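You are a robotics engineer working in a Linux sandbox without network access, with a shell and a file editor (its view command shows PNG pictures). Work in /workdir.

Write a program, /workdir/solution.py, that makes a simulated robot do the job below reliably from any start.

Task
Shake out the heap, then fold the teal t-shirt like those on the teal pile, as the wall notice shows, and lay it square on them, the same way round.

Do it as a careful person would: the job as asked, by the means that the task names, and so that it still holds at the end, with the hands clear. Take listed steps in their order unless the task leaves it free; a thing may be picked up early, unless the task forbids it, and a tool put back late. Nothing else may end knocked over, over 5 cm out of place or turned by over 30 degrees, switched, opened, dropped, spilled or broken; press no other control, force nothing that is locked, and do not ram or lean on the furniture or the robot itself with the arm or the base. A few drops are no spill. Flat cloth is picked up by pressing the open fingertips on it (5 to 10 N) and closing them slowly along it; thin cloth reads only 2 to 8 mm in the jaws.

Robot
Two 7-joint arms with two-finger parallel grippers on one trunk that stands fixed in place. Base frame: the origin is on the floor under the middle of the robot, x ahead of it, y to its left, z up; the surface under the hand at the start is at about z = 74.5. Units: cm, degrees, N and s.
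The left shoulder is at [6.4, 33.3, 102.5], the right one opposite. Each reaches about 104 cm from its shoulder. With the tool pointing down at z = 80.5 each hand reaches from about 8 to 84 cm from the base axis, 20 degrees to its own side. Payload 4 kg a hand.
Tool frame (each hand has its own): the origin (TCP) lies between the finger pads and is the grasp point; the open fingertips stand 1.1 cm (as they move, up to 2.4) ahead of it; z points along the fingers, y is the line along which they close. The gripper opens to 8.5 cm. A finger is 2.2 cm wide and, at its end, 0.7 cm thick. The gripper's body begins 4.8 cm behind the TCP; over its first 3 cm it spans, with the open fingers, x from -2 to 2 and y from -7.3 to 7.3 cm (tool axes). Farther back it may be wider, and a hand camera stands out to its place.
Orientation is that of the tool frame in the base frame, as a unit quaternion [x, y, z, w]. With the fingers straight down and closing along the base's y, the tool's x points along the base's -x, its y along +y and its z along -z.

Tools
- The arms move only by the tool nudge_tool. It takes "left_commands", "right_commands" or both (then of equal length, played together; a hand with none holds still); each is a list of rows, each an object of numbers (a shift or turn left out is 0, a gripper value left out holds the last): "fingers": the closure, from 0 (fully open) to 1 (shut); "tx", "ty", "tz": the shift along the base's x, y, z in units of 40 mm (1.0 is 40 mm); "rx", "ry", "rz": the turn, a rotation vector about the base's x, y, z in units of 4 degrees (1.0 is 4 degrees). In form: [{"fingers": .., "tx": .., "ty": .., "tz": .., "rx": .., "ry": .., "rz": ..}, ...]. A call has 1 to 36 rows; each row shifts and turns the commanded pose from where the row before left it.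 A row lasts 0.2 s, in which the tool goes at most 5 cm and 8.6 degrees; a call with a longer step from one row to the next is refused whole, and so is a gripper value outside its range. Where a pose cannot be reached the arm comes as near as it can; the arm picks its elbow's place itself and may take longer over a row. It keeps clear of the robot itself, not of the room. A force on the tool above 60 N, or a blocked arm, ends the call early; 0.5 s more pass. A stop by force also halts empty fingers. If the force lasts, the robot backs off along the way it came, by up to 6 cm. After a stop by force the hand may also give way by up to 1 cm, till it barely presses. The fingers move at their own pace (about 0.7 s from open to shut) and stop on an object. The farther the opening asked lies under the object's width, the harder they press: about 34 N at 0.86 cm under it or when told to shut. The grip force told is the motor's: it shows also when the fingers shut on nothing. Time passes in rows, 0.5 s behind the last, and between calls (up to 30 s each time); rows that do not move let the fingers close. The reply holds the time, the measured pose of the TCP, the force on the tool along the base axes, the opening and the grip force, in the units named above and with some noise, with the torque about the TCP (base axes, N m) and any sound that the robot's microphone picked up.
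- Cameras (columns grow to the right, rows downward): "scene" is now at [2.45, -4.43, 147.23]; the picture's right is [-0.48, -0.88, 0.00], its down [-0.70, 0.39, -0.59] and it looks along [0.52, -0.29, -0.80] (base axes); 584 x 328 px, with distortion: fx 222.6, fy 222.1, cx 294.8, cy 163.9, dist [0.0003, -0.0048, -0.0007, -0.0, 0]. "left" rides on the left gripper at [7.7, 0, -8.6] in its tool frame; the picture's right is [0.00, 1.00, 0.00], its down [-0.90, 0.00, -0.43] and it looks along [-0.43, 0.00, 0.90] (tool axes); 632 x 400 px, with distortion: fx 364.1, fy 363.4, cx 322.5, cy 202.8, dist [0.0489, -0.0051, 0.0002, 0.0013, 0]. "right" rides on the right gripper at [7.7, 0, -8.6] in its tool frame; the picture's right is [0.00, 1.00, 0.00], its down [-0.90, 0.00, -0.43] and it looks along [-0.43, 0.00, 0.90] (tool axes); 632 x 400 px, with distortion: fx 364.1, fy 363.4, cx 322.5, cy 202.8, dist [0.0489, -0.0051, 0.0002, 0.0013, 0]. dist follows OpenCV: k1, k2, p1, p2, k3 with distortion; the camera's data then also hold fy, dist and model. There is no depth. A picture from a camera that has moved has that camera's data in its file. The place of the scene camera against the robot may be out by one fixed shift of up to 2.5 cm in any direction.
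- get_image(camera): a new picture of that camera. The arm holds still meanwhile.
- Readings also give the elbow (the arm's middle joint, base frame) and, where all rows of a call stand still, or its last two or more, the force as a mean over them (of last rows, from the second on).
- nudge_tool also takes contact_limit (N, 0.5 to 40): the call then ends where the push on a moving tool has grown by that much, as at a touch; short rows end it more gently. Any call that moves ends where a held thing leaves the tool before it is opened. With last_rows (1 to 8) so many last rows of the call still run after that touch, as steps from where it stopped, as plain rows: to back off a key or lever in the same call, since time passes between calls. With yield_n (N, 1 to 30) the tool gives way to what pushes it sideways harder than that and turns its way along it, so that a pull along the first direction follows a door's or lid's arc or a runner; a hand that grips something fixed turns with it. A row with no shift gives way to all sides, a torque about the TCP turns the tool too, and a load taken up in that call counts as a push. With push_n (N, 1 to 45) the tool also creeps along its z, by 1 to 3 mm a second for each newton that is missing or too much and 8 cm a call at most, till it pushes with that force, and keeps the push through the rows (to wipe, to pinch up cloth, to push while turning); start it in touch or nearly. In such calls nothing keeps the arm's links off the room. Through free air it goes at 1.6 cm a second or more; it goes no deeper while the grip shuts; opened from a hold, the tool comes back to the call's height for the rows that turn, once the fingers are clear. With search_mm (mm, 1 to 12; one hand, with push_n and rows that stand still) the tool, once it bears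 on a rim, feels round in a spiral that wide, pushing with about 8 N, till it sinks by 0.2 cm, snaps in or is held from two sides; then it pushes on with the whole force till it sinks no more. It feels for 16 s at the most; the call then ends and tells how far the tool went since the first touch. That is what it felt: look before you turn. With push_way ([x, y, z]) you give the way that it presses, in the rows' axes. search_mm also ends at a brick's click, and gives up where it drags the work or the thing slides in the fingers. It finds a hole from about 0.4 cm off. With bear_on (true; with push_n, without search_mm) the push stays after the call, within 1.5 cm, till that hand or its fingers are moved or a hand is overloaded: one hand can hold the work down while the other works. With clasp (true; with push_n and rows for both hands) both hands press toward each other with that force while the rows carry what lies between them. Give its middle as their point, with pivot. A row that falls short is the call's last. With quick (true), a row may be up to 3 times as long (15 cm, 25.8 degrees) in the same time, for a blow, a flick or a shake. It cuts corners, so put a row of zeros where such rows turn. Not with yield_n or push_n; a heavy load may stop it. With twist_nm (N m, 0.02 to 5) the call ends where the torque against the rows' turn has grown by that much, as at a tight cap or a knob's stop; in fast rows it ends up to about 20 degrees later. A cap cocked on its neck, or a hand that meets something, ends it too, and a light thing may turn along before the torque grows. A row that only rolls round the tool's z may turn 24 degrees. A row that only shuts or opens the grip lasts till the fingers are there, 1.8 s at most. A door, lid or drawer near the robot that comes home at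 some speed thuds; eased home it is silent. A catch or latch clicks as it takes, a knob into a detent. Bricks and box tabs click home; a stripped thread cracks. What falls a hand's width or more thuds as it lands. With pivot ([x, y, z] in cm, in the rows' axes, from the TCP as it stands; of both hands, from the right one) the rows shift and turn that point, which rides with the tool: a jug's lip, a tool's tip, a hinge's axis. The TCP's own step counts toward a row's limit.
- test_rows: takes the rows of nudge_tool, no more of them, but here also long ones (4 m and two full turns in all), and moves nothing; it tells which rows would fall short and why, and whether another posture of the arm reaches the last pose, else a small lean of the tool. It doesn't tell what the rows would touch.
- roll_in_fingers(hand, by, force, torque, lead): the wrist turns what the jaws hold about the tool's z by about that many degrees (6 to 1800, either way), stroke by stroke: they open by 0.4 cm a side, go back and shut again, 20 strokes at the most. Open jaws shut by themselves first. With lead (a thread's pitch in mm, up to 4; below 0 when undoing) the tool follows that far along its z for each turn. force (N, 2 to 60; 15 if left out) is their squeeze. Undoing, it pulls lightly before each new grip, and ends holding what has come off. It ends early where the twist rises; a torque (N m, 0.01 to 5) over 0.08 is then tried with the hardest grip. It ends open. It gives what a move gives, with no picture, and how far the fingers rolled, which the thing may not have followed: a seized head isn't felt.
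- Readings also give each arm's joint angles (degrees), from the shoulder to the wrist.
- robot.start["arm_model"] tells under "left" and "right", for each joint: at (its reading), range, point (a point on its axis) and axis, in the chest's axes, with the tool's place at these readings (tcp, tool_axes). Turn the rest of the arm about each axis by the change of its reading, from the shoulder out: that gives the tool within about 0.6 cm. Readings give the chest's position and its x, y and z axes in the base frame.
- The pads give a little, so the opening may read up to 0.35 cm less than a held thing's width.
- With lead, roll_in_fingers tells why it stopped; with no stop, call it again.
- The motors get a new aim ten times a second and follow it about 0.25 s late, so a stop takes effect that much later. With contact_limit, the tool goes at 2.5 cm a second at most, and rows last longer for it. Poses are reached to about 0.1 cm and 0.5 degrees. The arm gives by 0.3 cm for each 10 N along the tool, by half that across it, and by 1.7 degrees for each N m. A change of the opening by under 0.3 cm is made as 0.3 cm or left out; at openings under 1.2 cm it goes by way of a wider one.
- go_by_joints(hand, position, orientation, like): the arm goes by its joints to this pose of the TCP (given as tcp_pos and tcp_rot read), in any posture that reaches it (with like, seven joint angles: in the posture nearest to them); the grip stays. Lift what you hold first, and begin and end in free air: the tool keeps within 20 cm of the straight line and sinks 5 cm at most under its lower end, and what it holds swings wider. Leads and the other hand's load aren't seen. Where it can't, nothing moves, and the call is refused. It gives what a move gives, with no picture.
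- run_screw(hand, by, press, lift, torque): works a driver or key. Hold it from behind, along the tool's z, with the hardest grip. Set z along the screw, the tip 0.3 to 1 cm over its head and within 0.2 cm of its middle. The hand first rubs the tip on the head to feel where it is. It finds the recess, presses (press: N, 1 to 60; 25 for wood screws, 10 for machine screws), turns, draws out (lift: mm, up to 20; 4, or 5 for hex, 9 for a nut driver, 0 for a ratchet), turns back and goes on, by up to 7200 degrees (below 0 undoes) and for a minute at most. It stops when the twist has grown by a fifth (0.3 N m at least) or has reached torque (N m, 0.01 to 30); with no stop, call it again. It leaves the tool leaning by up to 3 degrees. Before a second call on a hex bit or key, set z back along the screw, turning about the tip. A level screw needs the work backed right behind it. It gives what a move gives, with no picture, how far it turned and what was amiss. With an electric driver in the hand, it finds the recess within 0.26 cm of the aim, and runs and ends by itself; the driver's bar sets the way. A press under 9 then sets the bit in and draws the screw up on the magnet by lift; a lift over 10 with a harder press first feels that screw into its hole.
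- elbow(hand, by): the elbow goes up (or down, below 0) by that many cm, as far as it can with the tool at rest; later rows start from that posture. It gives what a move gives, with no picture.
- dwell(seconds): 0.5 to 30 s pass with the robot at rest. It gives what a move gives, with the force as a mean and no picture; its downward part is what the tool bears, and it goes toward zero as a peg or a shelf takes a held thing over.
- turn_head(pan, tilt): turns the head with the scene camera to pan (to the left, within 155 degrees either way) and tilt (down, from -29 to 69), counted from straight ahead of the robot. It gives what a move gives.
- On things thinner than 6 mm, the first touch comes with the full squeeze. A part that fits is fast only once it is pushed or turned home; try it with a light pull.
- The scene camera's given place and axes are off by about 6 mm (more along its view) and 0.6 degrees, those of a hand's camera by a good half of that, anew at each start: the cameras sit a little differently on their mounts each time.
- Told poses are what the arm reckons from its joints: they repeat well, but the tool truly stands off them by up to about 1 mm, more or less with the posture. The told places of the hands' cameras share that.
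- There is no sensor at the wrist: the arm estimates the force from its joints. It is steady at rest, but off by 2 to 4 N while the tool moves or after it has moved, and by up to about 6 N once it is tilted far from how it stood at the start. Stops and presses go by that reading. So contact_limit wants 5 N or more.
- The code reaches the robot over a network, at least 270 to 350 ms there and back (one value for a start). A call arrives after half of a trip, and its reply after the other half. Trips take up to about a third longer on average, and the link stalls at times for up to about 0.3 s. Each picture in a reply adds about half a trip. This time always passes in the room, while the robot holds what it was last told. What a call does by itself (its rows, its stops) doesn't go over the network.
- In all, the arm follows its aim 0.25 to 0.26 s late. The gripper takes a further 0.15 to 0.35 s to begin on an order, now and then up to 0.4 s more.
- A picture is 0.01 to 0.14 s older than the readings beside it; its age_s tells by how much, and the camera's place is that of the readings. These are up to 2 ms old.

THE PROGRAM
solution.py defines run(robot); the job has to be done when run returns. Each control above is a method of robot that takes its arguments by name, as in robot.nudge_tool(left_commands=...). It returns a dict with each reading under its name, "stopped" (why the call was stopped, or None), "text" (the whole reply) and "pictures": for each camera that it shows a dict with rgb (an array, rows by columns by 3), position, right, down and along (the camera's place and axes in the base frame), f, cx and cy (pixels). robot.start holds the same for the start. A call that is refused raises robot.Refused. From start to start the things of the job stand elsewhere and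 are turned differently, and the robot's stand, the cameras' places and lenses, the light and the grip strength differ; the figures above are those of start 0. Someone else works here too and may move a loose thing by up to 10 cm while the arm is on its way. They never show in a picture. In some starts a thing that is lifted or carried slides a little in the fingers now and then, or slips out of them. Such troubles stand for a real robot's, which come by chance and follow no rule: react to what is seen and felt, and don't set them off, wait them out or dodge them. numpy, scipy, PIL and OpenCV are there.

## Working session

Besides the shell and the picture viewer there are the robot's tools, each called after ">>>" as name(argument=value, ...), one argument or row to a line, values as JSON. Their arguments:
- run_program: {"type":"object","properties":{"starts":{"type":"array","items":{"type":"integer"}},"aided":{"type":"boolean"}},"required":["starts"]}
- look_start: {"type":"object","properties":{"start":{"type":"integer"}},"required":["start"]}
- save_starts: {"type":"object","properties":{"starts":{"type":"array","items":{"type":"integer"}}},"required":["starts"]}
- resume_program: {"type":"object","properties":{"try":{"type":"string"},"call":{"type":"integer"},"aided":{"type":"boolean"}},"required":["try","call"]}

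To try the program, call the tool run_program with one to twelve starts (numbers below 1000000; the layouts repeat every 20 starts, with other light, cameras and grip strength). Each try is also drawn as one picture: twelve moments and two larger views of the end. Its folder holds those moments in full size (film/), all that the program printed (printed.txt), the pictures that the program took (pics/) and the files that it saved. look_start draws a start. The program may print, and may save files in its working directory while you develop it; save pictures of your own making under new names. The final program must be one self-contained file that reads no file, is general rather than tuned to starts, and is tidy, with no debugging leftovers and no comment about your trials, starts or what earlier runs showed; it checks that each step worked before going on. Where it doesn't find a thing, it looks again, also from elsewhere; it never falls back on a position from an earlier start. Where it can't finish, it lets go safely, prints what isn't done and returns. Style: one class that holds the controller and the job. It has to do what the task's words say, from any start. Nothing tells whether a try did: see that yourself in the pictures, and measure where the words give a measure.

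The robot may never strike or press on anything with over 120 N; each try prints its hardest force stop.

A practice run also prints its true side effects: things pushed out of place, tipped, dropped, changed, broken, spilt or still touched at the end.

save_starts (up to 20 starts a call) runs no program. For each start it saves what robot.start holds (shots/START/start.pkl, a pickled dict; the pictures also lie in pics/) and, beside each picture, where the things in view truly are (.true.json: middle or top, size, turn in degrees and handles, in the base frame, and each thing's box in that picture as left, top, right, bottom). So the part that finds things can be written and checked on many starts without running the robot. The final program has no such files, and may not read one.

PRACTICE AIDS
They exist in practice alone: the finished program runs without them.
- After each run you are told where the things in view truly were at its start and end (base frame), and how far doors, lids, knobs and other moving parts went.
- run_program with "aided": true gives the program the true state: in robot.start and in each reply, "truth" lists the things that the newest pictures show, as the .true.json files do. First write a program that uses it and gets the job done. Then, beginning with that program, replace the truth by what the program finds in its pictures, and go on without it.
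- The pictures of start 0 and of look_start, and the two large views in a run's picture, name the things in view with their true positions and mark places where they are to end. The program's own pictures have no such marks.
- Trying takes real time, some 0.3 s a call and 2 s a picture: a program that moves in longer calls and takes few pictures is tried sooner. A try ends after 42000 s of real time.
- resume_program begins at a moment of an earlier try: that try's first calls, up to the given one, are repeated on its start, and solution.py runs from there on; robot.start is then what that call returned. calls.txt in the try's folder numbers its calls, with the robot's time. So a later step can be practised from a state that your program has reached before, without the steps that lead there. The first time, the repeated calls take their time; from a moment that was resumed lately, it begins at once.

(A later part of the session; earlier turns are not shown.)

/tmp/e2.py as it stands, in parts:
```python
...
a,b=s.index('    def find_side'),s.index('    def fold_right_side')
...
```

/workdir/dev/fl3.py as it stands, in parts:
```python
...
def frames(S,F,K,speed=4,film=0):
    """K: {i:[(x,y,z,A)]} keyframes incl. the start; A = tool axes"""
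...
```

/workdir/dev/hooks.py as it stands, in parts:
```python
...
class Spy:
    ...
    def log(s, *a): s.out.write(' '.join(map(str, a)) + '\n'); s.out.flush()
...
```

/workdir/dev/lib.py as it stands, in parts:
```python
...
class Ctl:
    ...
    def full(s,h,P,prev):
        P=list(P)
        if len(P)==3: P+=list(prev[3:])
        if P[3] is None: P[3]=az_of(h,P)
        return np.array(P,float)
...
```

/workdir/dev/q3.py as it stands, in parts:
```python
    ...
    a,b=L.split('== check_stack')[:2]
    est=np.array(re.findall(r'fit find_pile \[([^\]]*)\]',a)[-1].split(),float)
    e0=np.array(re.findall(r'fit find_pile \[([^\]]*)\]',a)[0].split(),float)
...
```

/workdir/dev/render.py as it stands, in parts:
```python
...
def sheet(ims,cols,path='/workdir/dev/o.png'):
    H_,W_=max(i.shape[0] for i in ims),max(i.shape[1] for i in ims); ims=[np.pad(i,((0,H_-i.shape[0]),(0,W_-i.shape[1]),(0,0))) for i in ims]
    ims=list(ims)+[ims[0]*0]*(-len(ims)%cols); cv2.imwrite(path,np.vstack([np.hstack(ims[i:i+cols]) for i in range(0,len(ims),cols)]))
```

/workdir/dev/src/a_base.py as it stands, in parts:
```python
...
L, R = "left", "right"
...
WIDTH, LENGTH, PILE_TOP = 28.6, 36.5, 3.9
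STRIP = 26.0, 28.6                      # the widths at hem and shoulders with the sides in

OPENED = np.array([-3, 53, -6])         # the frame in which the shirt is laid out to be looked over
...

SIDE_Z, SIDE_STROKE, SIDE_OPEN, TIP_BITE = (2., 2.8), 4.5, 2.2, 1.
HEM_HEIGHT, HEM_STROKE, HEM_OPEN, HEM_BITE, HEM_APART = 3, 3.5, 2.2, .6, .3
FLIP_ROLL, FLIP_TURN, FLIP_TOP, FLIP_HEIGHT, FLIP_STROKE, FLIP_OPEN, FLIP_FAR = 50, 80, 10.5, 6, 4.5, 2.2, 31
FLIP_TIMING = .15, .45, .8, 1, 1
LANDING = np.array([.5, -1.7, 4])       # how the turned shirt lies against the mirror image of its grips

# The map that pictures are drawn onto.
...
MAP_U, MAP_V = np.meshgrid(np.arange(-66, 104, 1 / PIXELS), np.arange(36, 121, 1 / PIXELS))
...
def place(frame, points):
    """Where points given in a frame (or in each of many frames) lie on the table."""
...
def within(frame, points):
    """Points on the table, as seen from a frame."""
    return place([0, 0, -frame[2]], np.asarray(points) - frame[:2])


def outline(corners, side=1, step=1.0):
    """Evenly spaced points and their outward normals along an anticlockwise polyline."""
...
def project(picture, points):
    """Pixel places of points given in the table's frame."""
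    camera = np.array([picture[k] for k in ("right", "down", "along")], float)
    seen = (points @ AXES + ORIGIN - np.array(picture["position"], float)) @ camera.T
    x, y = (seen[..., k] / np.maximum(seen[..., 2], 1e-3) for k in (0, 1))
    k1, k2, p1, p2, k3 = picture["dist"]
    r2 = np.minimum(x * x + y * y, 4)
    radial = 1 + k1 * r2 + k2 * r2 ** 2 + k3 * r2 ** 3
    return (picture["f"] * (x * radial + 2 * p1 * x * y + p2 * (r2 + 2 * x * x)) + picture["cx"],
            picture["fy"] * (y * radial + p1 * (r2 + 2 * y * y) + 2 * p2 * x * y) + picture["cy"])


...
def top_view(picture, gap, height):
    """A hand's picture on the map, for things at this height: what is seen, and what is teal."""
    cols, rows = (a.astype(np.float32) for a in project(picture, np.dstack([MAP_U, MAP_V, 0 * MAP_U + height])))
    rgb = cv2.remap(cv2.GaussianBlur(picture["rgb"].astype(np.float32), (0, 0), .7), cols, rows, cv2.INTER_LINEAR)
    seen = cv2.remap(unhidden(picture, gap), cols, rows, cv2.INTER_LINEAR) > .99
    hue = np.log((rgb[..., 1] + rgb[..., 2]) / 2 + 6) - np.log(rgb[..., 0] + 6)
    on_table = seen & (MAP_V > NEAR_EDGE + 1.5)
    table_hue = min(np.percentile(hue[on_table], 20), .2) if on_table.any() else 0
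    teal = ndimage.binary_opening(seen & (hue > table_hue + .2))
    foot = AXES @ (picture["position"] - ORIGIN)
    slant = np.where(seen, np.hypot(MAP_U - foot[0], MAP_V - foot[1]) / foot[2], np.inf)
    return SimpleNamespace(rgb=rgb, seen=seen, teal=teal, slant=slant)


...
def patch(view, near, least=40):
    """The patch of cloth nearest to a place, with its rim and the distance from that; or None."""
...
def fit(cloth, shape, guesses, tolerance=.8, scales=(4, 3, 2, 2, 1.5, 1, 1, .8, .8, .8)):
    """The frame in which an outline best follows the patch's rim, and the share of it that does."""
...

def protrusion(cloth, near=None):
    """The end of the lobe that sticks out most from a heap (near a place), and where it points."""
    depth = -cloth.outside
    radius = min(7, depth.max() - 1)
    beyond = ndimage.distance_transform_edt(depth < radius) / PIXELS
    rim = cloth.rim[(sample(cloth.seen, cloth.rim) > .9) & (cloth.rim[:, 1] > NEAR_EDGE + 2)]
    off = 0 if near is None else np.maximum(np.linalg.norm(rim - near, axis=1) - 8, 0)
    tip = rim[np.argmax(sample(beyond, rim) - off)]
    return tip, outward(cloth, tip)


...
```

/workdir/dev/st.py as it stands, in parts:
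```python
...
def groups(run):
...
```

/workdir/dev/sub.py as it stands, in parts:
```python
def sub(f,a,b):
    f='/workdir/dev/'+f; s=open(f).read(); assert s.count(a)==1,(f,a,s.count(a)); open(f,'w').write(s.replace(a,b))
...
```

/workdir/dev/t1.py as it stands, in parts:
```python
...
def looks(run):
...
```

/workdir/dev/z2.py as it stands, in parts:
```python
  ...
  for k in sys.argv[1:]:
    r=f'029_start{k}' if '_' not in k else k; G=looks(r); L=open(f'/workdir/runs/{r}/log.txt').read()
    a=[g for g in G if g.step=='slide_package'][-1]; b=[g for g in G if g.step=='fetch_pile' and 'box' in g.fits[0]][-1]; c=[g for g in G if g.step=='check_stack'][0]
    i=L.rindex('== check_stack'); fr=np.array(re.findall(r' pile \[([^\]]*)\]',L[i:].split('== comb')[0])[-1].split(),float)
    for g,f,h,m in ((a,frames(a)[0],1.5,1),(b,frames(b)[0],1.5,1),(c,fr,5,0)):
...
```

View /workdir/dev/o.png

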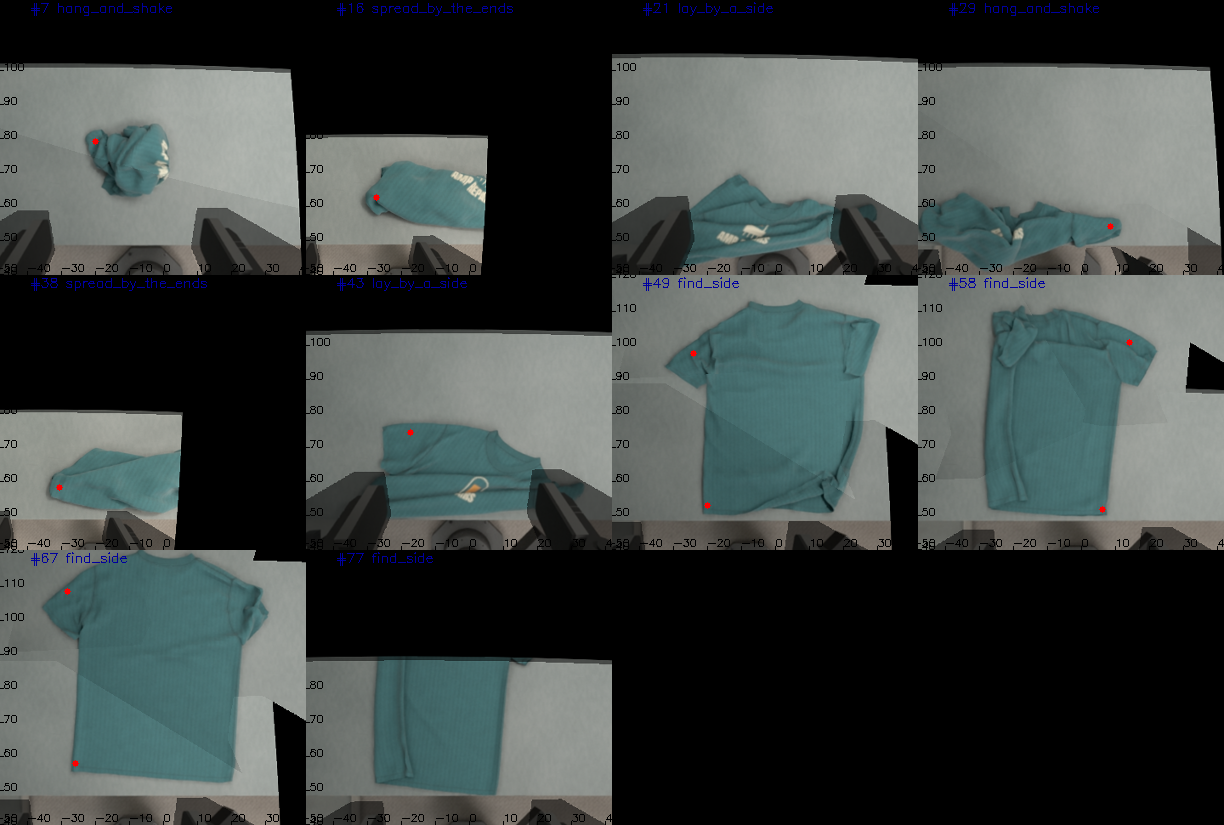

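```bash
cd /workdir/dev; cat sub.py; cat > e6.py <<'E'
from sub import *
sub(A,'''STRIP = 26.0, 28.6                      # the widths at hem and shoulders with the sides in
''','''STRIP = np.array([24.8, 28.2])          # the widths at hem and shoulders with the sides in
LEFT_PART = np.array([11.8, 12.9])      # how much of that lies left of the shirt's middle; turning over evens it out
''')
sub(A,'''SIDE_Z, SIDE_STROKE, SIDE_OPEN, TIP_BITE = (2., 2.8), 4.5, 2.2, 1.
HEM_HEIGHT, HEM_STROKE, HEM_OPEN, HEM_BITE, HEM_APART = 3, 3.5, 2.2, .6, .3
FLIP_ROLL, FLIP_TURN, FLIP_TOP, FLIP_HEIGHT, FLIP_STROKE, FLIP_OPEN, FLIP_FAR = 50, 80, 10.5, 6, 4.5, 2.2, 31
FLIP_TIMING = .15, .45, .8, 1, 1
LANDING = np.array([.5, -1.7, 4])       # how the turned shirt lies against the mirror image of its grips
''','''HEM_SHIFT, SWEEP, CORNER = 1.2, 0, (2.35, 5.5)
''')
sub(A,'''def protrusion(''','''def relief(pictures, frame):
    """Places on the pile, in its frame, and how high the cloth stands above it there.

    The height is the one at which the grain of the cloth agrees best between the pictures.
    """
    places = np.dstack(np.meshgrid(np.arange(-WIDTH / 2, WIDTH / 2, .2), np.arange(-LENGTH / 2, LENGTH / 2, .2)))
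    on_table, heights = place(frame, places), np.arange(-1, 7, .15)
    shades = [np.log(picture["rgb"].astype(np.float32).sum(2) + 10) for picture in pictures]
    grains = [blurred(shade, .7) - blurred(shade, 4) for shade in shades]
    agreement = []
    for height in PILE_TOP + heights:
        points = np.dstack([on_table, np.full(places.shape[:2], height)])
        seen = [cv2.remap(grain, *project(picture, points), cv2.INTER_LINEAR) for picture, grain in zip(pictures, grains)]
        power = [np.sqrt(blurred(grain ** 2, 3.5) + 1e-9) for grain in seen]
        agreement.append(sum(blurred(seen[i] * seen[j], 3.5) / (power[i] * power[j])
                             for i in range(len(seen)) for j in range(i)))
    return places, ndimage.median_filter(heights[ndimage.gaussian_filter(np.array(agreement), (1, 2, 2)).argmax(0)], 7)


def protrusion(''')
sub(A,'''    return (picture["f"] * (x * radial + 2 * p1 * x * y + p2 * (r2 + 2 * x * x)) + picture["cx"],
            picture["fy"] * (y * radial + p1 * (r2 + 2 * y * y) + 2 * p2 * x * y) + picture["cy"])
''','''    return np.float32([picture["f"] * (x * radial + 2 * p1 * x * y + p2 * (r2 + 2 * x * x)) + picture["cx"],
                       picture["fy"] * (y * radial + p1 * (r2 + 2 * y * y) + 2 * p2 * x * y) + picture["cy"]])


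def blurred(image, sigma):
    return cv2.GaussianBlur(image.astype(np.float32), (0, 0), sigma)
''')
sub(A,'''    cols, rows = (a.astype(np.float32) for a in project(picture, np.dstack([MAP_U, MAP_V, 0 * MAP_U + height])))
    rgb = cv2.remap(cv2.GaussianBlur(picture["rgb"].astype(np.float32), (0, 0), .7), cols, rows, cv2.INTER_LINEAR)
''','''    cols, rows = project(picture, np.dstack([MAP_U, MAP_V, 0 * MAP_U + height]))
    rgb = cv2.remap(blurred(picture["rgb"], .7), cols, rows, cv2.INTER_LINEAR)
''')
E
PYTHONPATH=. python3 e6.py; cat > z5.py <<'E'
from z2 import *
import time
ims=[]
for k in (40,41,42,43,44,45,46,47,48,49,51):
    r=f'029_start{k}'; G=looks(r); L=open(f'/workdir/runs/{r}/log.txt').read()
    b=[g for g in G if g.step=='fetch_pile' and g.fits and 'find_pile' in g.fits[-1]][-1]; pile=frames(b)[-1]
    c=[g for g in groups(r) if g.step=='check_stack'][0]; P=[pic(r,n) for n in c.pics]
    bare=x.patch(x.top_view(pic(r,b.pics[-1]),8.5,3.3),pile[:2],300); shape=x.outline(x.within(pile,bare.rim))
    cl=x.patch(x.top_view(P[0],8.5,4.2),pile[:2],300); f,s=x.fit(cl,shape,pile,scales=(5,)*5); d=1.8*(f-pile)
    q=x.within(pile,cl.rim); over=(np.abs(q)-[14.3,18.25]).max()
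    t=time.time(); pl,H=x.relief(P,pile); inner=(np.abs(pl[...,0])<11.8)&(pl[...,1]>-15.7)&(pl[...,1]<6)
    pr=cl.mask&(cl.seen>0)&~x.top_view(P[0],8.5,4.2).teal; pc=x.within(pile,np.c_[x.MAP_U[pr],x.MAP_V[pr]]).mean(0)
    top=float(re.findall(r' top ([\d.]+)',L[L.index('== check_stack'):])[0])-3.9
    print(k,'offset',np.r_[x.place([0,0,-pile[2]],d[:2]),d[2]],f'over {over:.1f} med {np.median(H):.1f} inner {np.median(H[inner]):.1f} p99 {np.percentile(H,99):.1f} max {H.max():.1f} true {top:.1f} cover {(H[inner]>.5).mean():.2f} printed {cl.printed:.0f} at',pc,f'{time.time()-t:.1f}s', 'bare',np.ptp(x.within(pile,bare.rim),axis=0))
    im=cv2.applyColorMap(np.clip(H[::-1]/6*255,0,255).astype(np.uint8),cv2.COLORMAP_JET)[...,::-1]; im=cv2.resize(im,None,fx=1.4,fy=1.4); im=np.ascontiguousarray(np.pad(im,((3,3),(3,3),(0,0)))); cv2.putText(im,str(k),(5,15),0,.5,(255,255,255)); ims.append(im)
sheet(ims,6)
E
python3 z5.py
```

```text
def sub(f,a,b):
    f='/workdir/dev/'+f; s=open(f).read(); assert s.count(a)==1,(f,a,s.count(a)); open(f,'w').write(s.replace(a,b))
A,B,C,D1,D2,E_,F,G=('src/'+n for n in 'a_base.py b_ctl.py c_grip.py d1_open.py d2_fold.py e_pile.py f_stack.py g_job.py'.split())
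40 offset [-0.8  0.6  5.4] over 2.3 med 2.3 inner 2.5 p99 3.5 max 6.5 true 3.7 cover 1.00 printed 112 at [-1.2 -7.6] 0.4s bare [28.4 35.8]
41 offset [ 6.2 -1.8 18.8] over 7.9 med 1.9 inner 2.9 p99 7.0 max 7.0 true 5.3 cover 0.93 printed 68 at [-0.7 -7.9] 0.3s bare [28.4 35.7]
42 offset [ 0.  -1.9  6.2] over 3.0 med 1.9 inner 2.6 p99 4.9 max 6.7 true 5.2 cover 0.99 printed 110 at [  0.5 -10.2] 0.3s bare [28.3 35.7]
43 offset [0.7 0.3 7.8] over 4.5 med 1.6 inner 1.9 p99 3.7 max 7.0 true 4.4 cover 0.99 printed 104 at [ 1.3 -9.4] 0.3s bare [28.4 35.8]
44 offset [-1.2 -1.6  4. ] over 2.2 med 2.2 inner 3.1 p99 5.0 max 6.8 true 5.3 cover 1.00 printed 116 at [ -2.2 -10.2] 0.3s bare [28.4 35.8]
45 offset [ 3.3 -3.   6.8] over 4.8 med 1.7 inner 2.5 p99 5.0 max 7.0 true 5.2 cover 0.95 printed 107 at [ 2.6 -9.8] 0.3s bare [28.3 35.8]
46 offset [-1.9  0.7  4.3] over 2.2 med 2.5 inner 2.9 p99 4.6 max 5.5 true 5.1 cover 1.00 printed 119 at [-3.1 -8. ] 0.3s bare [28.4 35.9]
47 offset [-1.8 -0.7 -1.3] over 1.5 med 2.3 inner 3.1 p99 4.9 max 5.5 true 5.1 cover 1.00 printed 113 at [-2.4 -8.8] 0.4s bare [28.3 36. ]
48 offset [ 0.5 -1.1  3.5] over 2.5 med 2.2 inner 2.8 p99 4.9 max 7.0 true 5.0 cover 0.99 printed 112 at [ 3.2 -9.3] 0.5s bare [28.4 35.9]
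49 offset [0.4 0.9 8.1] over 2.9 med 2.3 inner 2.5 p99 4.1 max 7.0 true 4.5 cover 0.99 printed 106 at [ 0.  -7.7] 0.5s bare [28.4 35.8]
51 offset [-0.1 -1.5  0.3] over 3.3 med 2.3 inner 3.2 p99 5.2 max 7.0 true 5.3 cover 1.00 printed 112 at [-1.3 -9.7] 0.5s bare [28.5 36. ]
```

View /workdir/dev/o.png

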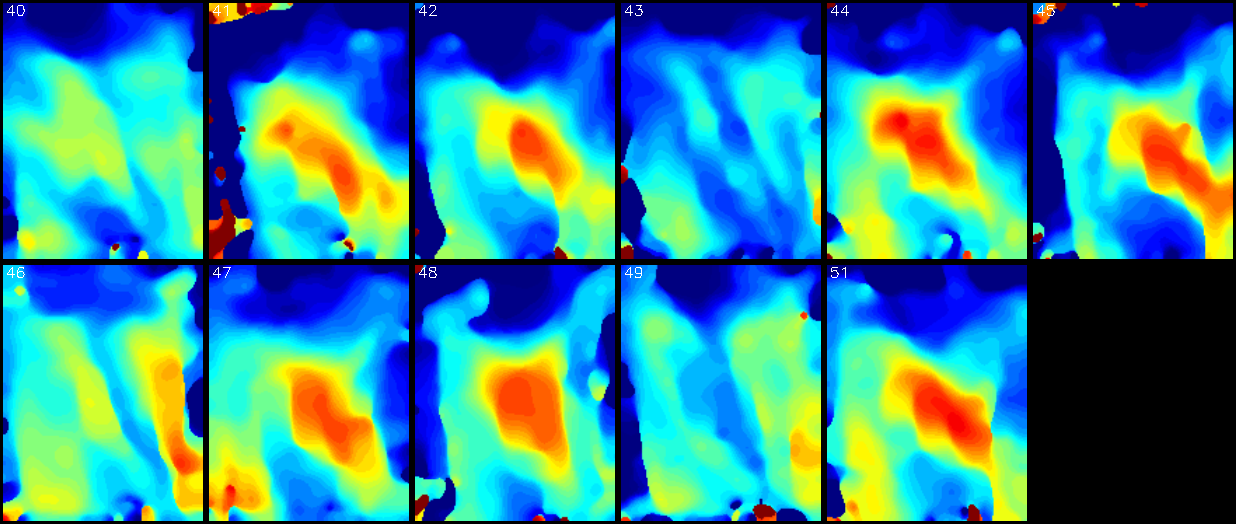

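```bash
cd /workdir/dev; cat src/a_base.py
```

```text
"""Shake out the teal t-shirt, fold it as the wall notice shows and lay it on the pile.

Places are given in the table's frame: u runs to the right along the table, v away from the
robot and z up from its top, in cm. A *frame* is (u, v, turn) of a thing lying on the table.
A *pose* of a hand is (u, v, z) of its shut fingertips, their lean from straight down toward
u and v, and the heading of the hand's camera, in degrees.

Only the right hand reaches the pile, and it takes two hands to lay the folded shirt down flat.
So the pile is slid to where both reach, and slid back with the shirt on it.
"""
import re
from types import SimpleNamespace

import cv2
import numpy as np
from scipy import ndimage
from scipy.spatial.transform import Rotation
from scipy.stats import siegelslopes

L, R = "left", "right"
AXES = np.array([[-1, -1, 0], [1, -1, 0], [0, 0, 2 ** .5]]) / 2 ** .5   # u, v, z in the base frame
ORIGIN = np.array([0, 0, 74.5])
NEAR_EDGE, BACK_EDGE = 48.6, 120.5
SHOULDER = {L: AXES @ ([6.4, 33.3, 102.5] - ORIGIN), R: AXES @ ([6.4, -33.3, 102.5] - ORIGIN)}
UPPER_ARM, FOREARM, HAND, FINGERTIP = 42.08, 31.44, 33.35, 2.4
ELBOW_ROLL = {L: -8, R: -18}            # the third joint's angle in the posture that the arms keep
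OPEN, EMPTY = 8.5, 0.1                  # openings: widest, and less than any cloth reads

PARKED = np.array([-28, 38, 16, 1, 15, 85])      # the left hand's pose when it is not needed

# One half of the flat shirt, from the middle of its hem, and the size of a folded one.
HEM, PIT, CUFF, TIP = (25, 0), (25.3, 40), (30, 38.8), (37, 50.5)
SLEEVE_TOP, SHOULDER_END, NECK, NAPE = (30, 56.3), (20.5, 61.2), (7.4, 65.8), (2.5, 64.1)
WIDTH, LENGTH, PILE_TOP = 28.6, 36.5, 3.9
STRIP = np.array([24.8, 28.2])          # the widths at hem and shoulders with the sides in
LEFT_PART = np.array([11.8, 12.9])      # how much of that lies left of the shirt's middle; turning over evens it out

OPENED = np.array([-3, 53, -6])         # the frame in which the shirt is laid out to be looked over
LAID = np.array([-16, 53, -1])          # the frame in which it is laid out for folding
PACKAGE = np.array([-22.5, 72.5, 9])    # the frame from which the folded shirt is turned over
ATTEMPTS, LAYS, PATIENCE = 8, 3, 650    # no new attempt is begun after PATIENCE seconds

HEM_SHIFT, SWEEP, CORNER = 1.2, 0, (2.35, 5.5)

# The map that pictures are drawn onto.
PIXELS = 4.0
MAP_U, MAP_V = np.meshgrid(np.arange(-66, 104, 1 / PIXELS), np.arange(36, 121, 1 / PIXELS))
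MAP_CORNER = np.array([MAP_U[0, 0], MAP_V[0, 0]])


def unit(azimuth):
    angle = np.radians(azimuth)
    return np.stack([np.cos(angle), np.sin(angle)], -1)


def bearing(way):
    return np.degrees(np.arctan2(way[..., 1], way[..., 0]))


def place(frame, points):
    """Where points given in a frame (or in each of many frames) lie on the table."""
    frame, points = np.asarray(frame, float), np.asarray(points, float)
    if frame.ndim > 1 and points.ndim > 1:
        frame = frame[:, None]
    turn = frame[..., 2]
    return frame[..., :2] + points[..., :1] * unit(turn) + points[..., 1:] * unit(turn + 90)


def within(frame, points):
    """Points on the table, as seen from a frame."""
    return place([0, 0, -frame[2]], np.asarray(points) - frame[:2])


def outline(corners, side=1, step=1.0):
    """Evenly spaced points and their outward normals along an anticlockwise polyline."""
    corners = np.array(corners, float)
    run = np.r_[0, np.cumsum(np.linalg.norm(np.diff(corners, axis=0), axis=1))]
    marks = np.arange(step / 2, run[-1], step)
    points = np.stack([np.interp(marks, run, corners[:, k]) for k in (0, 1)], 1)
    normals = unit(bearing(np.gradient(points, axis=0)) - 90)
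    return np.stack([points, normals]) * [side, 1]


# ---------------------------------------------------------------- poses of the hands

def pose(at, height, azimuth=90.0, tilt=0.0, heading=None):
    """Fingertips over `at`, leaning by `tilt` toward `azimuth`."""
    return np.r_[at[:2], height, tilt * unit(azimuth), azimuth if heading is None else heading]


def shifted(p, way=(0, 0), up=0.0):
    return p + np.r_[way, up, 0, 0, 0]


def attitude(p):
    """The tool's axes (as columns) in the table's frame."""
    p = np.asarray(p)
    lean = Rotation.from_rotvec(np.radians(np.stack([p[..., 4], -p[..., 3], 0 * p[..., 3]], -1)))
    down = Rotation.from_euler("xz", np.stack([0 * p[..., 5] + 180, p[..., 5]], -1), degrees=True)
    return (lean * down).as_matrix()


def pose_from(tips, axes, near):
    """The pose of these tool axes, with its heading unwound to lie near `near`."""
    lean = np.degrees(np.arccos(np.clip(-axes[2, 2], -1, 1))) * unit(bearing(axes[:, 2]))
    heading = -bearing((attitude(np.r_[tips, lean, 0]).T @ axes)[:, 0])
    return np.r_[tips, lean, (heading - near + 180) % 360 - 180 + near]


def pointing(lean):
    tilt = np.radians(np.linalg.norm(lean, axis=-1, keepdims=True))
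    return np.concatenate([np.sin(tilt) * unit(bearing(lean)), -np.cos(tilt)], -1)


def strain(hand, tips, way):
    """How far the elbow and the wrist go beyond their easy range with the fingers along `way`."""
    wrist = np.asarray(tips) - HAND * way - SHOULDER[hand]
    out = np.hypot(wrist[..., 0], wrist[..., 1])
    span = np.hypot(out, wrist[..., 2])
    elbow = np.arccos(np.clip((span ** 2 - UPPER_ARM ** 2 - FOREARM ** 2) / (2 * UPPER_ARM * FOREARM), -1, 1))
    slope = np.arctan2(out, wrist[..., 2]) + elbow \
        - np.arctan2(FOREARM * np.sin(elbow), UPPER_ARM + FOREARM * np.cos(elbow))
    outward = (way[..., :2] * wrist[..., :2]).sum(-1) / out
    bend = np.degrees(np.arccos(np.clip(np.sin(slope) * outward + np.cos(slope) * way[..., 2], -1, 1)))
    bend *= np.sign(np.cos(slope) * outward - np.sin(slope) * way[..., 2])
    excess = [20 * (span - 71.2), 6 * (np.degrees(elbow) - 141), 3 * (10 - bend), 3 * (bend - 105), 3 * (12 - out)]
    return np.maximum(excess, 0).sum(0)


def eased(hand, p):
    """The pose, leaning more or less where the arm needs it."""
    way = p[3:5] + 8 * unit(bearing(p[:2] - SHOULDER[hand][:2]))
    more = np.arange(-60, 100, .5)
    leans = p[3:5] + more[:, None] * unit(bearing(way))
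    return np.r_[p[:3], leans[np.argmin(np.abs(more) + strain(hand, p[:3], pointing(leans)))], p[5]]


def fingertip_retreat(gap):
    """How far open fingertips stand behind shut ones."""
    return 1.3 * (gap / OPEN) ** 2.6


def stance(hand, at, closing, gap, height=0.0, scoop=0.0, pitch=0.0, heading=None, firm=False):
    """A reachable pose whose lower fingertip rests at `height`, the jaws' middle over `at`.

    The jaws close along azimuth `closing` (if `firm`, exactly; else the tips are kept level
    instead). They lean by `scoop` that way, and by about `pitch` toward the camera's heading.
    """
    wanted = bearing(at - SHOULDER[hand][:2]) if heading is None else heading
    square = closing + 90 + 180 * np.round((wanted - closing - 90) / 180)
    swing, bank = ([0.], np.arange(-10, 11, 2.)) if firm else (np.arange(-60, 61, 2.), [0.])
    swing, bank, nod = (g.ravel() for g in np.meshgrid(swing, bank, np.arange(-30, 66, 1.)))
    sideways = (bank + scoop) * np.sign(unit(closing) @ unit(square + 90))
    axes = Rotation.from_euler("yxz", np.c_[nod, 180 + sideways, square + swing], degrees=True).as_matrix()
    cost = np.abs(swing) + 1.5 * np.abs(bank) + .7 * np.abs(nod - pitch)
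    axes = axes[np.argmin(cost + strain(hand, np.r_[at, height + 1], axes[:, :, 2]))]
    tips = np.r_[at, height] + fingertip_retreat(gap) * axes[:, 2]
    tips[:2] += .8 * np.clip(4 * axes[2, 0], -1, 1) * axes[:2, 0]
    tips[2] += 1.1 * abs(axes[2, 0]) + (gap / 2 + .7) * abs(axes[2, 1])
    return pose_from(tips, axes, square)


def abreast(near, far, span):
    """The far hand's poses, each moved along v until it is `span` from the near hand's."""
    near, far = np.array(near), np.array(far)
    far[:, 1] = near[:, 1] + np.sqrt(span ** 2 - (far[:, 0] - near[:, 0]) ** 2 - (far[:, 2] - near[:, 2]) ** 2)
    return {L: near, R: far}


def arc(start, end, rise):
    """Waypoints that carry a held edge over from one pose to another."""
    shape = (.1, .4), (.4, 1), (.6, 1), (.88, .5), (1, 0)
    return [shifted(start + (end - start) * share, up=rise * part) for share, part in shape]


# ---------------------------------------------------------------- pictures

def project(picture, points):
    """Pixel places of points given in the table's frame."""
    camera = np.array([picture[k] for k in ("right", "down", "along")], float)
    seen = (points @ AXES + ORIGIN - np.array(picture["position"], float)) @ camera.T
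    x, y = (seen[..., k] / np.maximum(seen[..., 2], 1e-3) for k in (0, 1))
    k1, k2, p1, p2, k3 = picture["dist"]
    r2 = np.minimum(x * x + y * y, 4)
    radial = 1 + k1 * r2 + k2 * r2 ** 2 + k3 * r2 ** 3
    return np.float32([picture["f"] * (x * radial + 2 * p1 * x * y + p2 * (r2 + 2 * x * x)) + picture["cx"],
                       picture["fy"] * (y * radial + p1 * (r2 + 2 * y * y) + 2 * p2 * x * y) + picture["cy"]])


def blurred(image, sigma):
    return cv2.GaussianBlur(image.astype(np.float32), (0, 0), sigma)


def unhidden(picture, gap):
    """The pixels of a hand's camera that its own fingers leave free."""
    free = np.ones(picture["rgb"].shape[:2], np.float32)
    tip = FINGERTIP + .1 - fingertip_retreat(gap)
    profile = (-.15, tip), (1.2, tip), (-.15, -3), (2.2, -1.5), (4.5, -5)
    for side in (-1, 1):
        finger = np.array([[x, side * (gap / 2 + y), z] for x in (-1.3, 1.3) for y, z in profile])
        seen = (finger - [7.7, 0, -8.6]) @ np.array([[0, 1, 0], [-.9, 0, -.43], [-.43, 0, .9]]).T
        pixels = seen[:, :2] / seen[:, 2:] * picture["f"] + [picture["cx"], picture["cy"]]
        cv2.fillConvexPoly(free, cv2.convexHull(pixels.astype(np.int32)), 0)
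    free[:3] = 0
    return cv2.erode(free, np.ones((9, 9)))


def top_view(picture, gap, height):
    """A hand's picture on the map, for things at this height: what is seen, and what is teal."""
    cols, rows = project(picture, np.dstack([MAP_U, MAP_V, 0 * MAP_U + height]))
    rgb = cv2.remap(blurred(picture["rgb"], .7), cols, rows, cv2.INTER_LINEAR)
    seen = cv2.remap(unhidden(picture, gap), cols, rows, cv2.INTER_LINEAR) > .99
    hue = np.log((rgb[..., 1] + rgb[..., 2]) / 2 + 6) - np.log(rgb[..., 0] + 6)
    on_table = seen & (MAP_V > NEAR_EDGE + 1.5)
    table_hue = min(np.percentile(hue[on_table], 20), .2) if on_table.any() else 0
    teal = ndimage.binary_opening(seen & (hue > table_hue + .2))
    foot = AXES @ (picture["position"] - ORIGIN)
    slant = np.where(seen, np.hypot(MAP_U - foot[0], MAP_V - foot[1]) / foot[2], np.inf)
    return SimpleNamespace(rgb=rgb, seen=seen, teal=teal, slant=slant)


def merged(views):
    """One map from several, each place taken from the view that looks down on it most steeply."""
    best = np.argmin([view.slant for view in views], axis=0)
    rows, cols = np.indices(best.shape)
    return SimpleNamespace(**{name: np.array([vars(view)[name] for view in views])[best, rows, cols]
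                              for name in vars(views[0])})


def patch(view, near, least=40):
    """The patch of cloth nearest to a place, with its rim and the distance from that; or None."""
    away, nearest = ndimage.distance_transform_edt(~view.seen, return_indices=True)
    labels, _ = ndimage.label(ndimage.binary_fill_holes(view.teal[tuple(nearest)] & (away < 6 * PIXELS)))
    large = np.bincount(labels[view.seen], minlength=labels.max() + 1) > least * PIXELS ** 2
    large[0] = False
    if not large.any():
        return None
    mask = labels == labels.flat[np.argmin(np.where(large[labels], np.hypot(MAP_U - near[0], MAP_V - near[1]), 1e9))]
    outside = ndimage.distance_transform_edt(~mask) - ndimage.distance_transform_edt(mask) + mask - .5
    outside = ndimage.gaussian_filter(outside / PIXELS, 1)
    rim = max(cv2.findContours(mask.astype(np.uint8), cv2.RETR_EXTERNAL, cv2.CHAIN_APPROX_NONE)[0], key=len)
    rim = outline(rim[::-1, 0] / PIXELS + MAP_CORNER, step=.5)[0]
    return SimpleNamespace(
        mask=mask, seen=view.seen.astype(np.float32), outside=outside, slope=np.gradient(outside, 1 / PIXELS)[::-1],
        rim=rim, points=np.c_[MAP_U[mask], MAP_V[mask]], area=mask.sum() / PIXELS ** 2,
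        printed=(mask & view.seen & ~view.teal).sum() / PIXELS ** 2)


def sample(field, points):
    cells = (np.asarray(points) - MAP_CORNER) * PIXELS
    return ndimage.map_coordinates(field, [cells[..., 1], cells[..., 0]], order=1, mode="nearest")


def fit(cloth, shape, guesses, tolerance=.8, scales=(4, 3, 2, 2, 1.5, 1, 1, .8, .8, .8)):
    """The frame in which an outline best follows the patch's rim, and the share of it that does."""
    frames = np.atleast_2d(np.array(guesses, float))
    for scale in (*scales, None):
        points = place(frames, shape[0])
        miss, seen = sample(cloth.outside, points), sample(cloth.seen, points) > .9
        slope = np.stack([sample(s, points) for s in cloth.slope], -1)
        alike = seen & ((slope * place(frames * [0, 0, 1], shape[1])).sum(-1) > .3)
        if scale:
            arm = points - frames[:, None, :2]
            rate = np.dstack([slope, np.radians(slope[..., 1] * arm[..., 0] - slope[..., 0] * arm[..., 1])])
            weight = alike / (1 + (miss / scale) ** 2) ** 2
            normal = np.einsum("gp,gpi,gpj->gij", weight, rate, rate) + np.diag([.2, .2, .02])
            frames = frames - np.linalg.solve(normal, np.einsum("gp,gpi,gp->gi", weight, rate, miss)[..., None])[..., 0]
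    share = (alike * np.exp(-(miss / tolerance) ** 2 / 2)).sum(1) / np.maximum(seen.sum(1), .7 * seen.shape[1])
    return frames[np.argmax(share)], share.max()


def edge_along(cloth, start, azimuth, reach):
    """Where a line from inside the patch leaves it, if that is in view; else None."""
    line = start + np.arange(0, reach, .05)[:, None] * unit(azimuth)
    beyond = np.nonzero(sample(cloth.outside, line) > 0)[0]
    if len(beyond) and beyond[0] and sample(cloth.seen, line[beyond[:1]])[0] > .9:
        return line[beyond[0]]
    return None


def fold_line(cloth, frame, side, stations):
    """The frame along a long edge of the patch, and how far anything sticks out beyond it."""
    edge = [edge_along(cloth, place(frame, [0, y]), frame[2] + 90 - 90 * side, 45) for y in stations]
    edge = [point for point in edge if point is not None]
    if len(edge) < len(stations) / 2:
        raise RuntimeError("the shirt's edge is not in view")
    across, along = within(frame, edge).T
    slope, offset = siegelslopes(across, along)
    line = np.r_[place(frame, [offset, 0]), frame[2] - np.degrees(np.arctan(slope))]
    return line, np.max(side * within(line, edge)[:, 0])


def relief(pictures, frame):
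    """Places on the pile, in its frame, and how high the cloth stands above it there.

    The height is the one at which the grain of the cloth agrees best between the pictures.
    """
    places = np.dstack(np.meshgrid(np.arange(-WIDTH / 2, WIDTH / 2, .2), np.arange(-LENGTH / 2, LENGTH / 2, .2)))
    on_table, heights = place(frame, places), np.arange(-1, 7, .15)
    shades = [np.log(picture["rgb"].astype(np.float32).sum(2) + 10) for picture in pictures]
    grains = [blurred(shade, .7) - blurred(shade, 4) for shade in shades]
    agreement = []
    for height in PILE_TOP + heights:
        points = np.dstack([on_table, np.full(places.shape[:2], height)])
        seen = [cv2.remap(grain, *project(picture, points), cv2.INTER_LINEAR) for picture, grain in zip(pictures, grains)]
        power = [np.sqrt(blurred(grain ** 2, 3.5) + 1e-9) for grain in seen]
        agreement.append(sum(blurred(seen[i] * seen[j], 3.5) / (power[i] * power[j])
                             for i in range(len(seen)) for j in range(i)))
    return places, ndimage.median_filter(heights[ndimage.gaussian_filter(np.array(agreement), (1, 2, 2)).argmax(0)], 7)


def protrusion(cloth, near=None):
    """The end of the lobe that sticks out most from a heap (near a place), and where it points."""
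    depth = -cloth.outside
    radius = min(7, depth.max() - 1)
    beyond = ndimage.distance_transform_edt(depth < radius) / PIXELS
    rim = cloth.rim[(sample(cloth.seen, cloth.rim) > .9) & (cloth.rim[:, 1] > NEAR_EDGE + 2)]
    off = 0 if near is None else np.maximum(np.linalg.norm(rim - near, axis=1) - 8, 0)
    tip = rim[np.argmax(sample(beyond, rim) - off)]
    return tip, outward(cloth, tip)


def outward(cloth, tip):
    """The azimuth in which the patch points at a place on its rim."""
    return bearing(tip - cloth.points[np.linalg.norm(cloth.points - tip, axis=1) < 8].mean(0))


def around(frame, shift, turn):
    """Guesses near a frame, turned about the middle of the shirt's body."""
    middle = np.array([0, 35])
    return [np.r_[place(frame, middle) + [du, dv] - place([0, 0, frame[2] + dt], middle), frame[2] + dt]
            for du in (-shift, 0, shift) for dv in (-shift, 0, shift) for dt in (-turn, 0, turn)]


def sleeve(side, cuff=(CUFF, TIP)):
    """The outline of one sleeve, on to beyond the neck."""
    beyond = np.array([NAPE, NECK, np.add(NECK, SHOULDER_END) / 2]) * [-1, 1]
    return outline([*cuff, SLEEVE_TOP, SHOULDER_END, NECK, NAPE, *beyond], side)


def flank(side):
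    return outline([(10, 0), HEM, (PIT[0], PIT[1] - 5)], side)


def sleeve_top(frame, side):
    """The grip on the upper edge of a sleeve that lies in this frame."""
    return dict(at=place(frame, [29 * side, 53.3]), closing=frame[2] - 15 * side, gap=5.5, pitch=10)


def box(cloth):
    """The frame and the size of the upright rectangle that a folded shirt fills."""
    def spans(turn, share):
        return np.percentile(place([0, 0, -turn], cloth.rim), [share, 100 - share], axis=0)
    turn = min(np.arange(-40, 40, .5), key=lambda t: np.prod(np.diff(spans(t, 4), axis=0)))
    low, high = np.c_[spans(turn, 9)[:, 0], spans(turn, 1.5)[:, 1]]
    return np.r_[place([0, 0, turn], (low + high) / 2), turn], high - low
```

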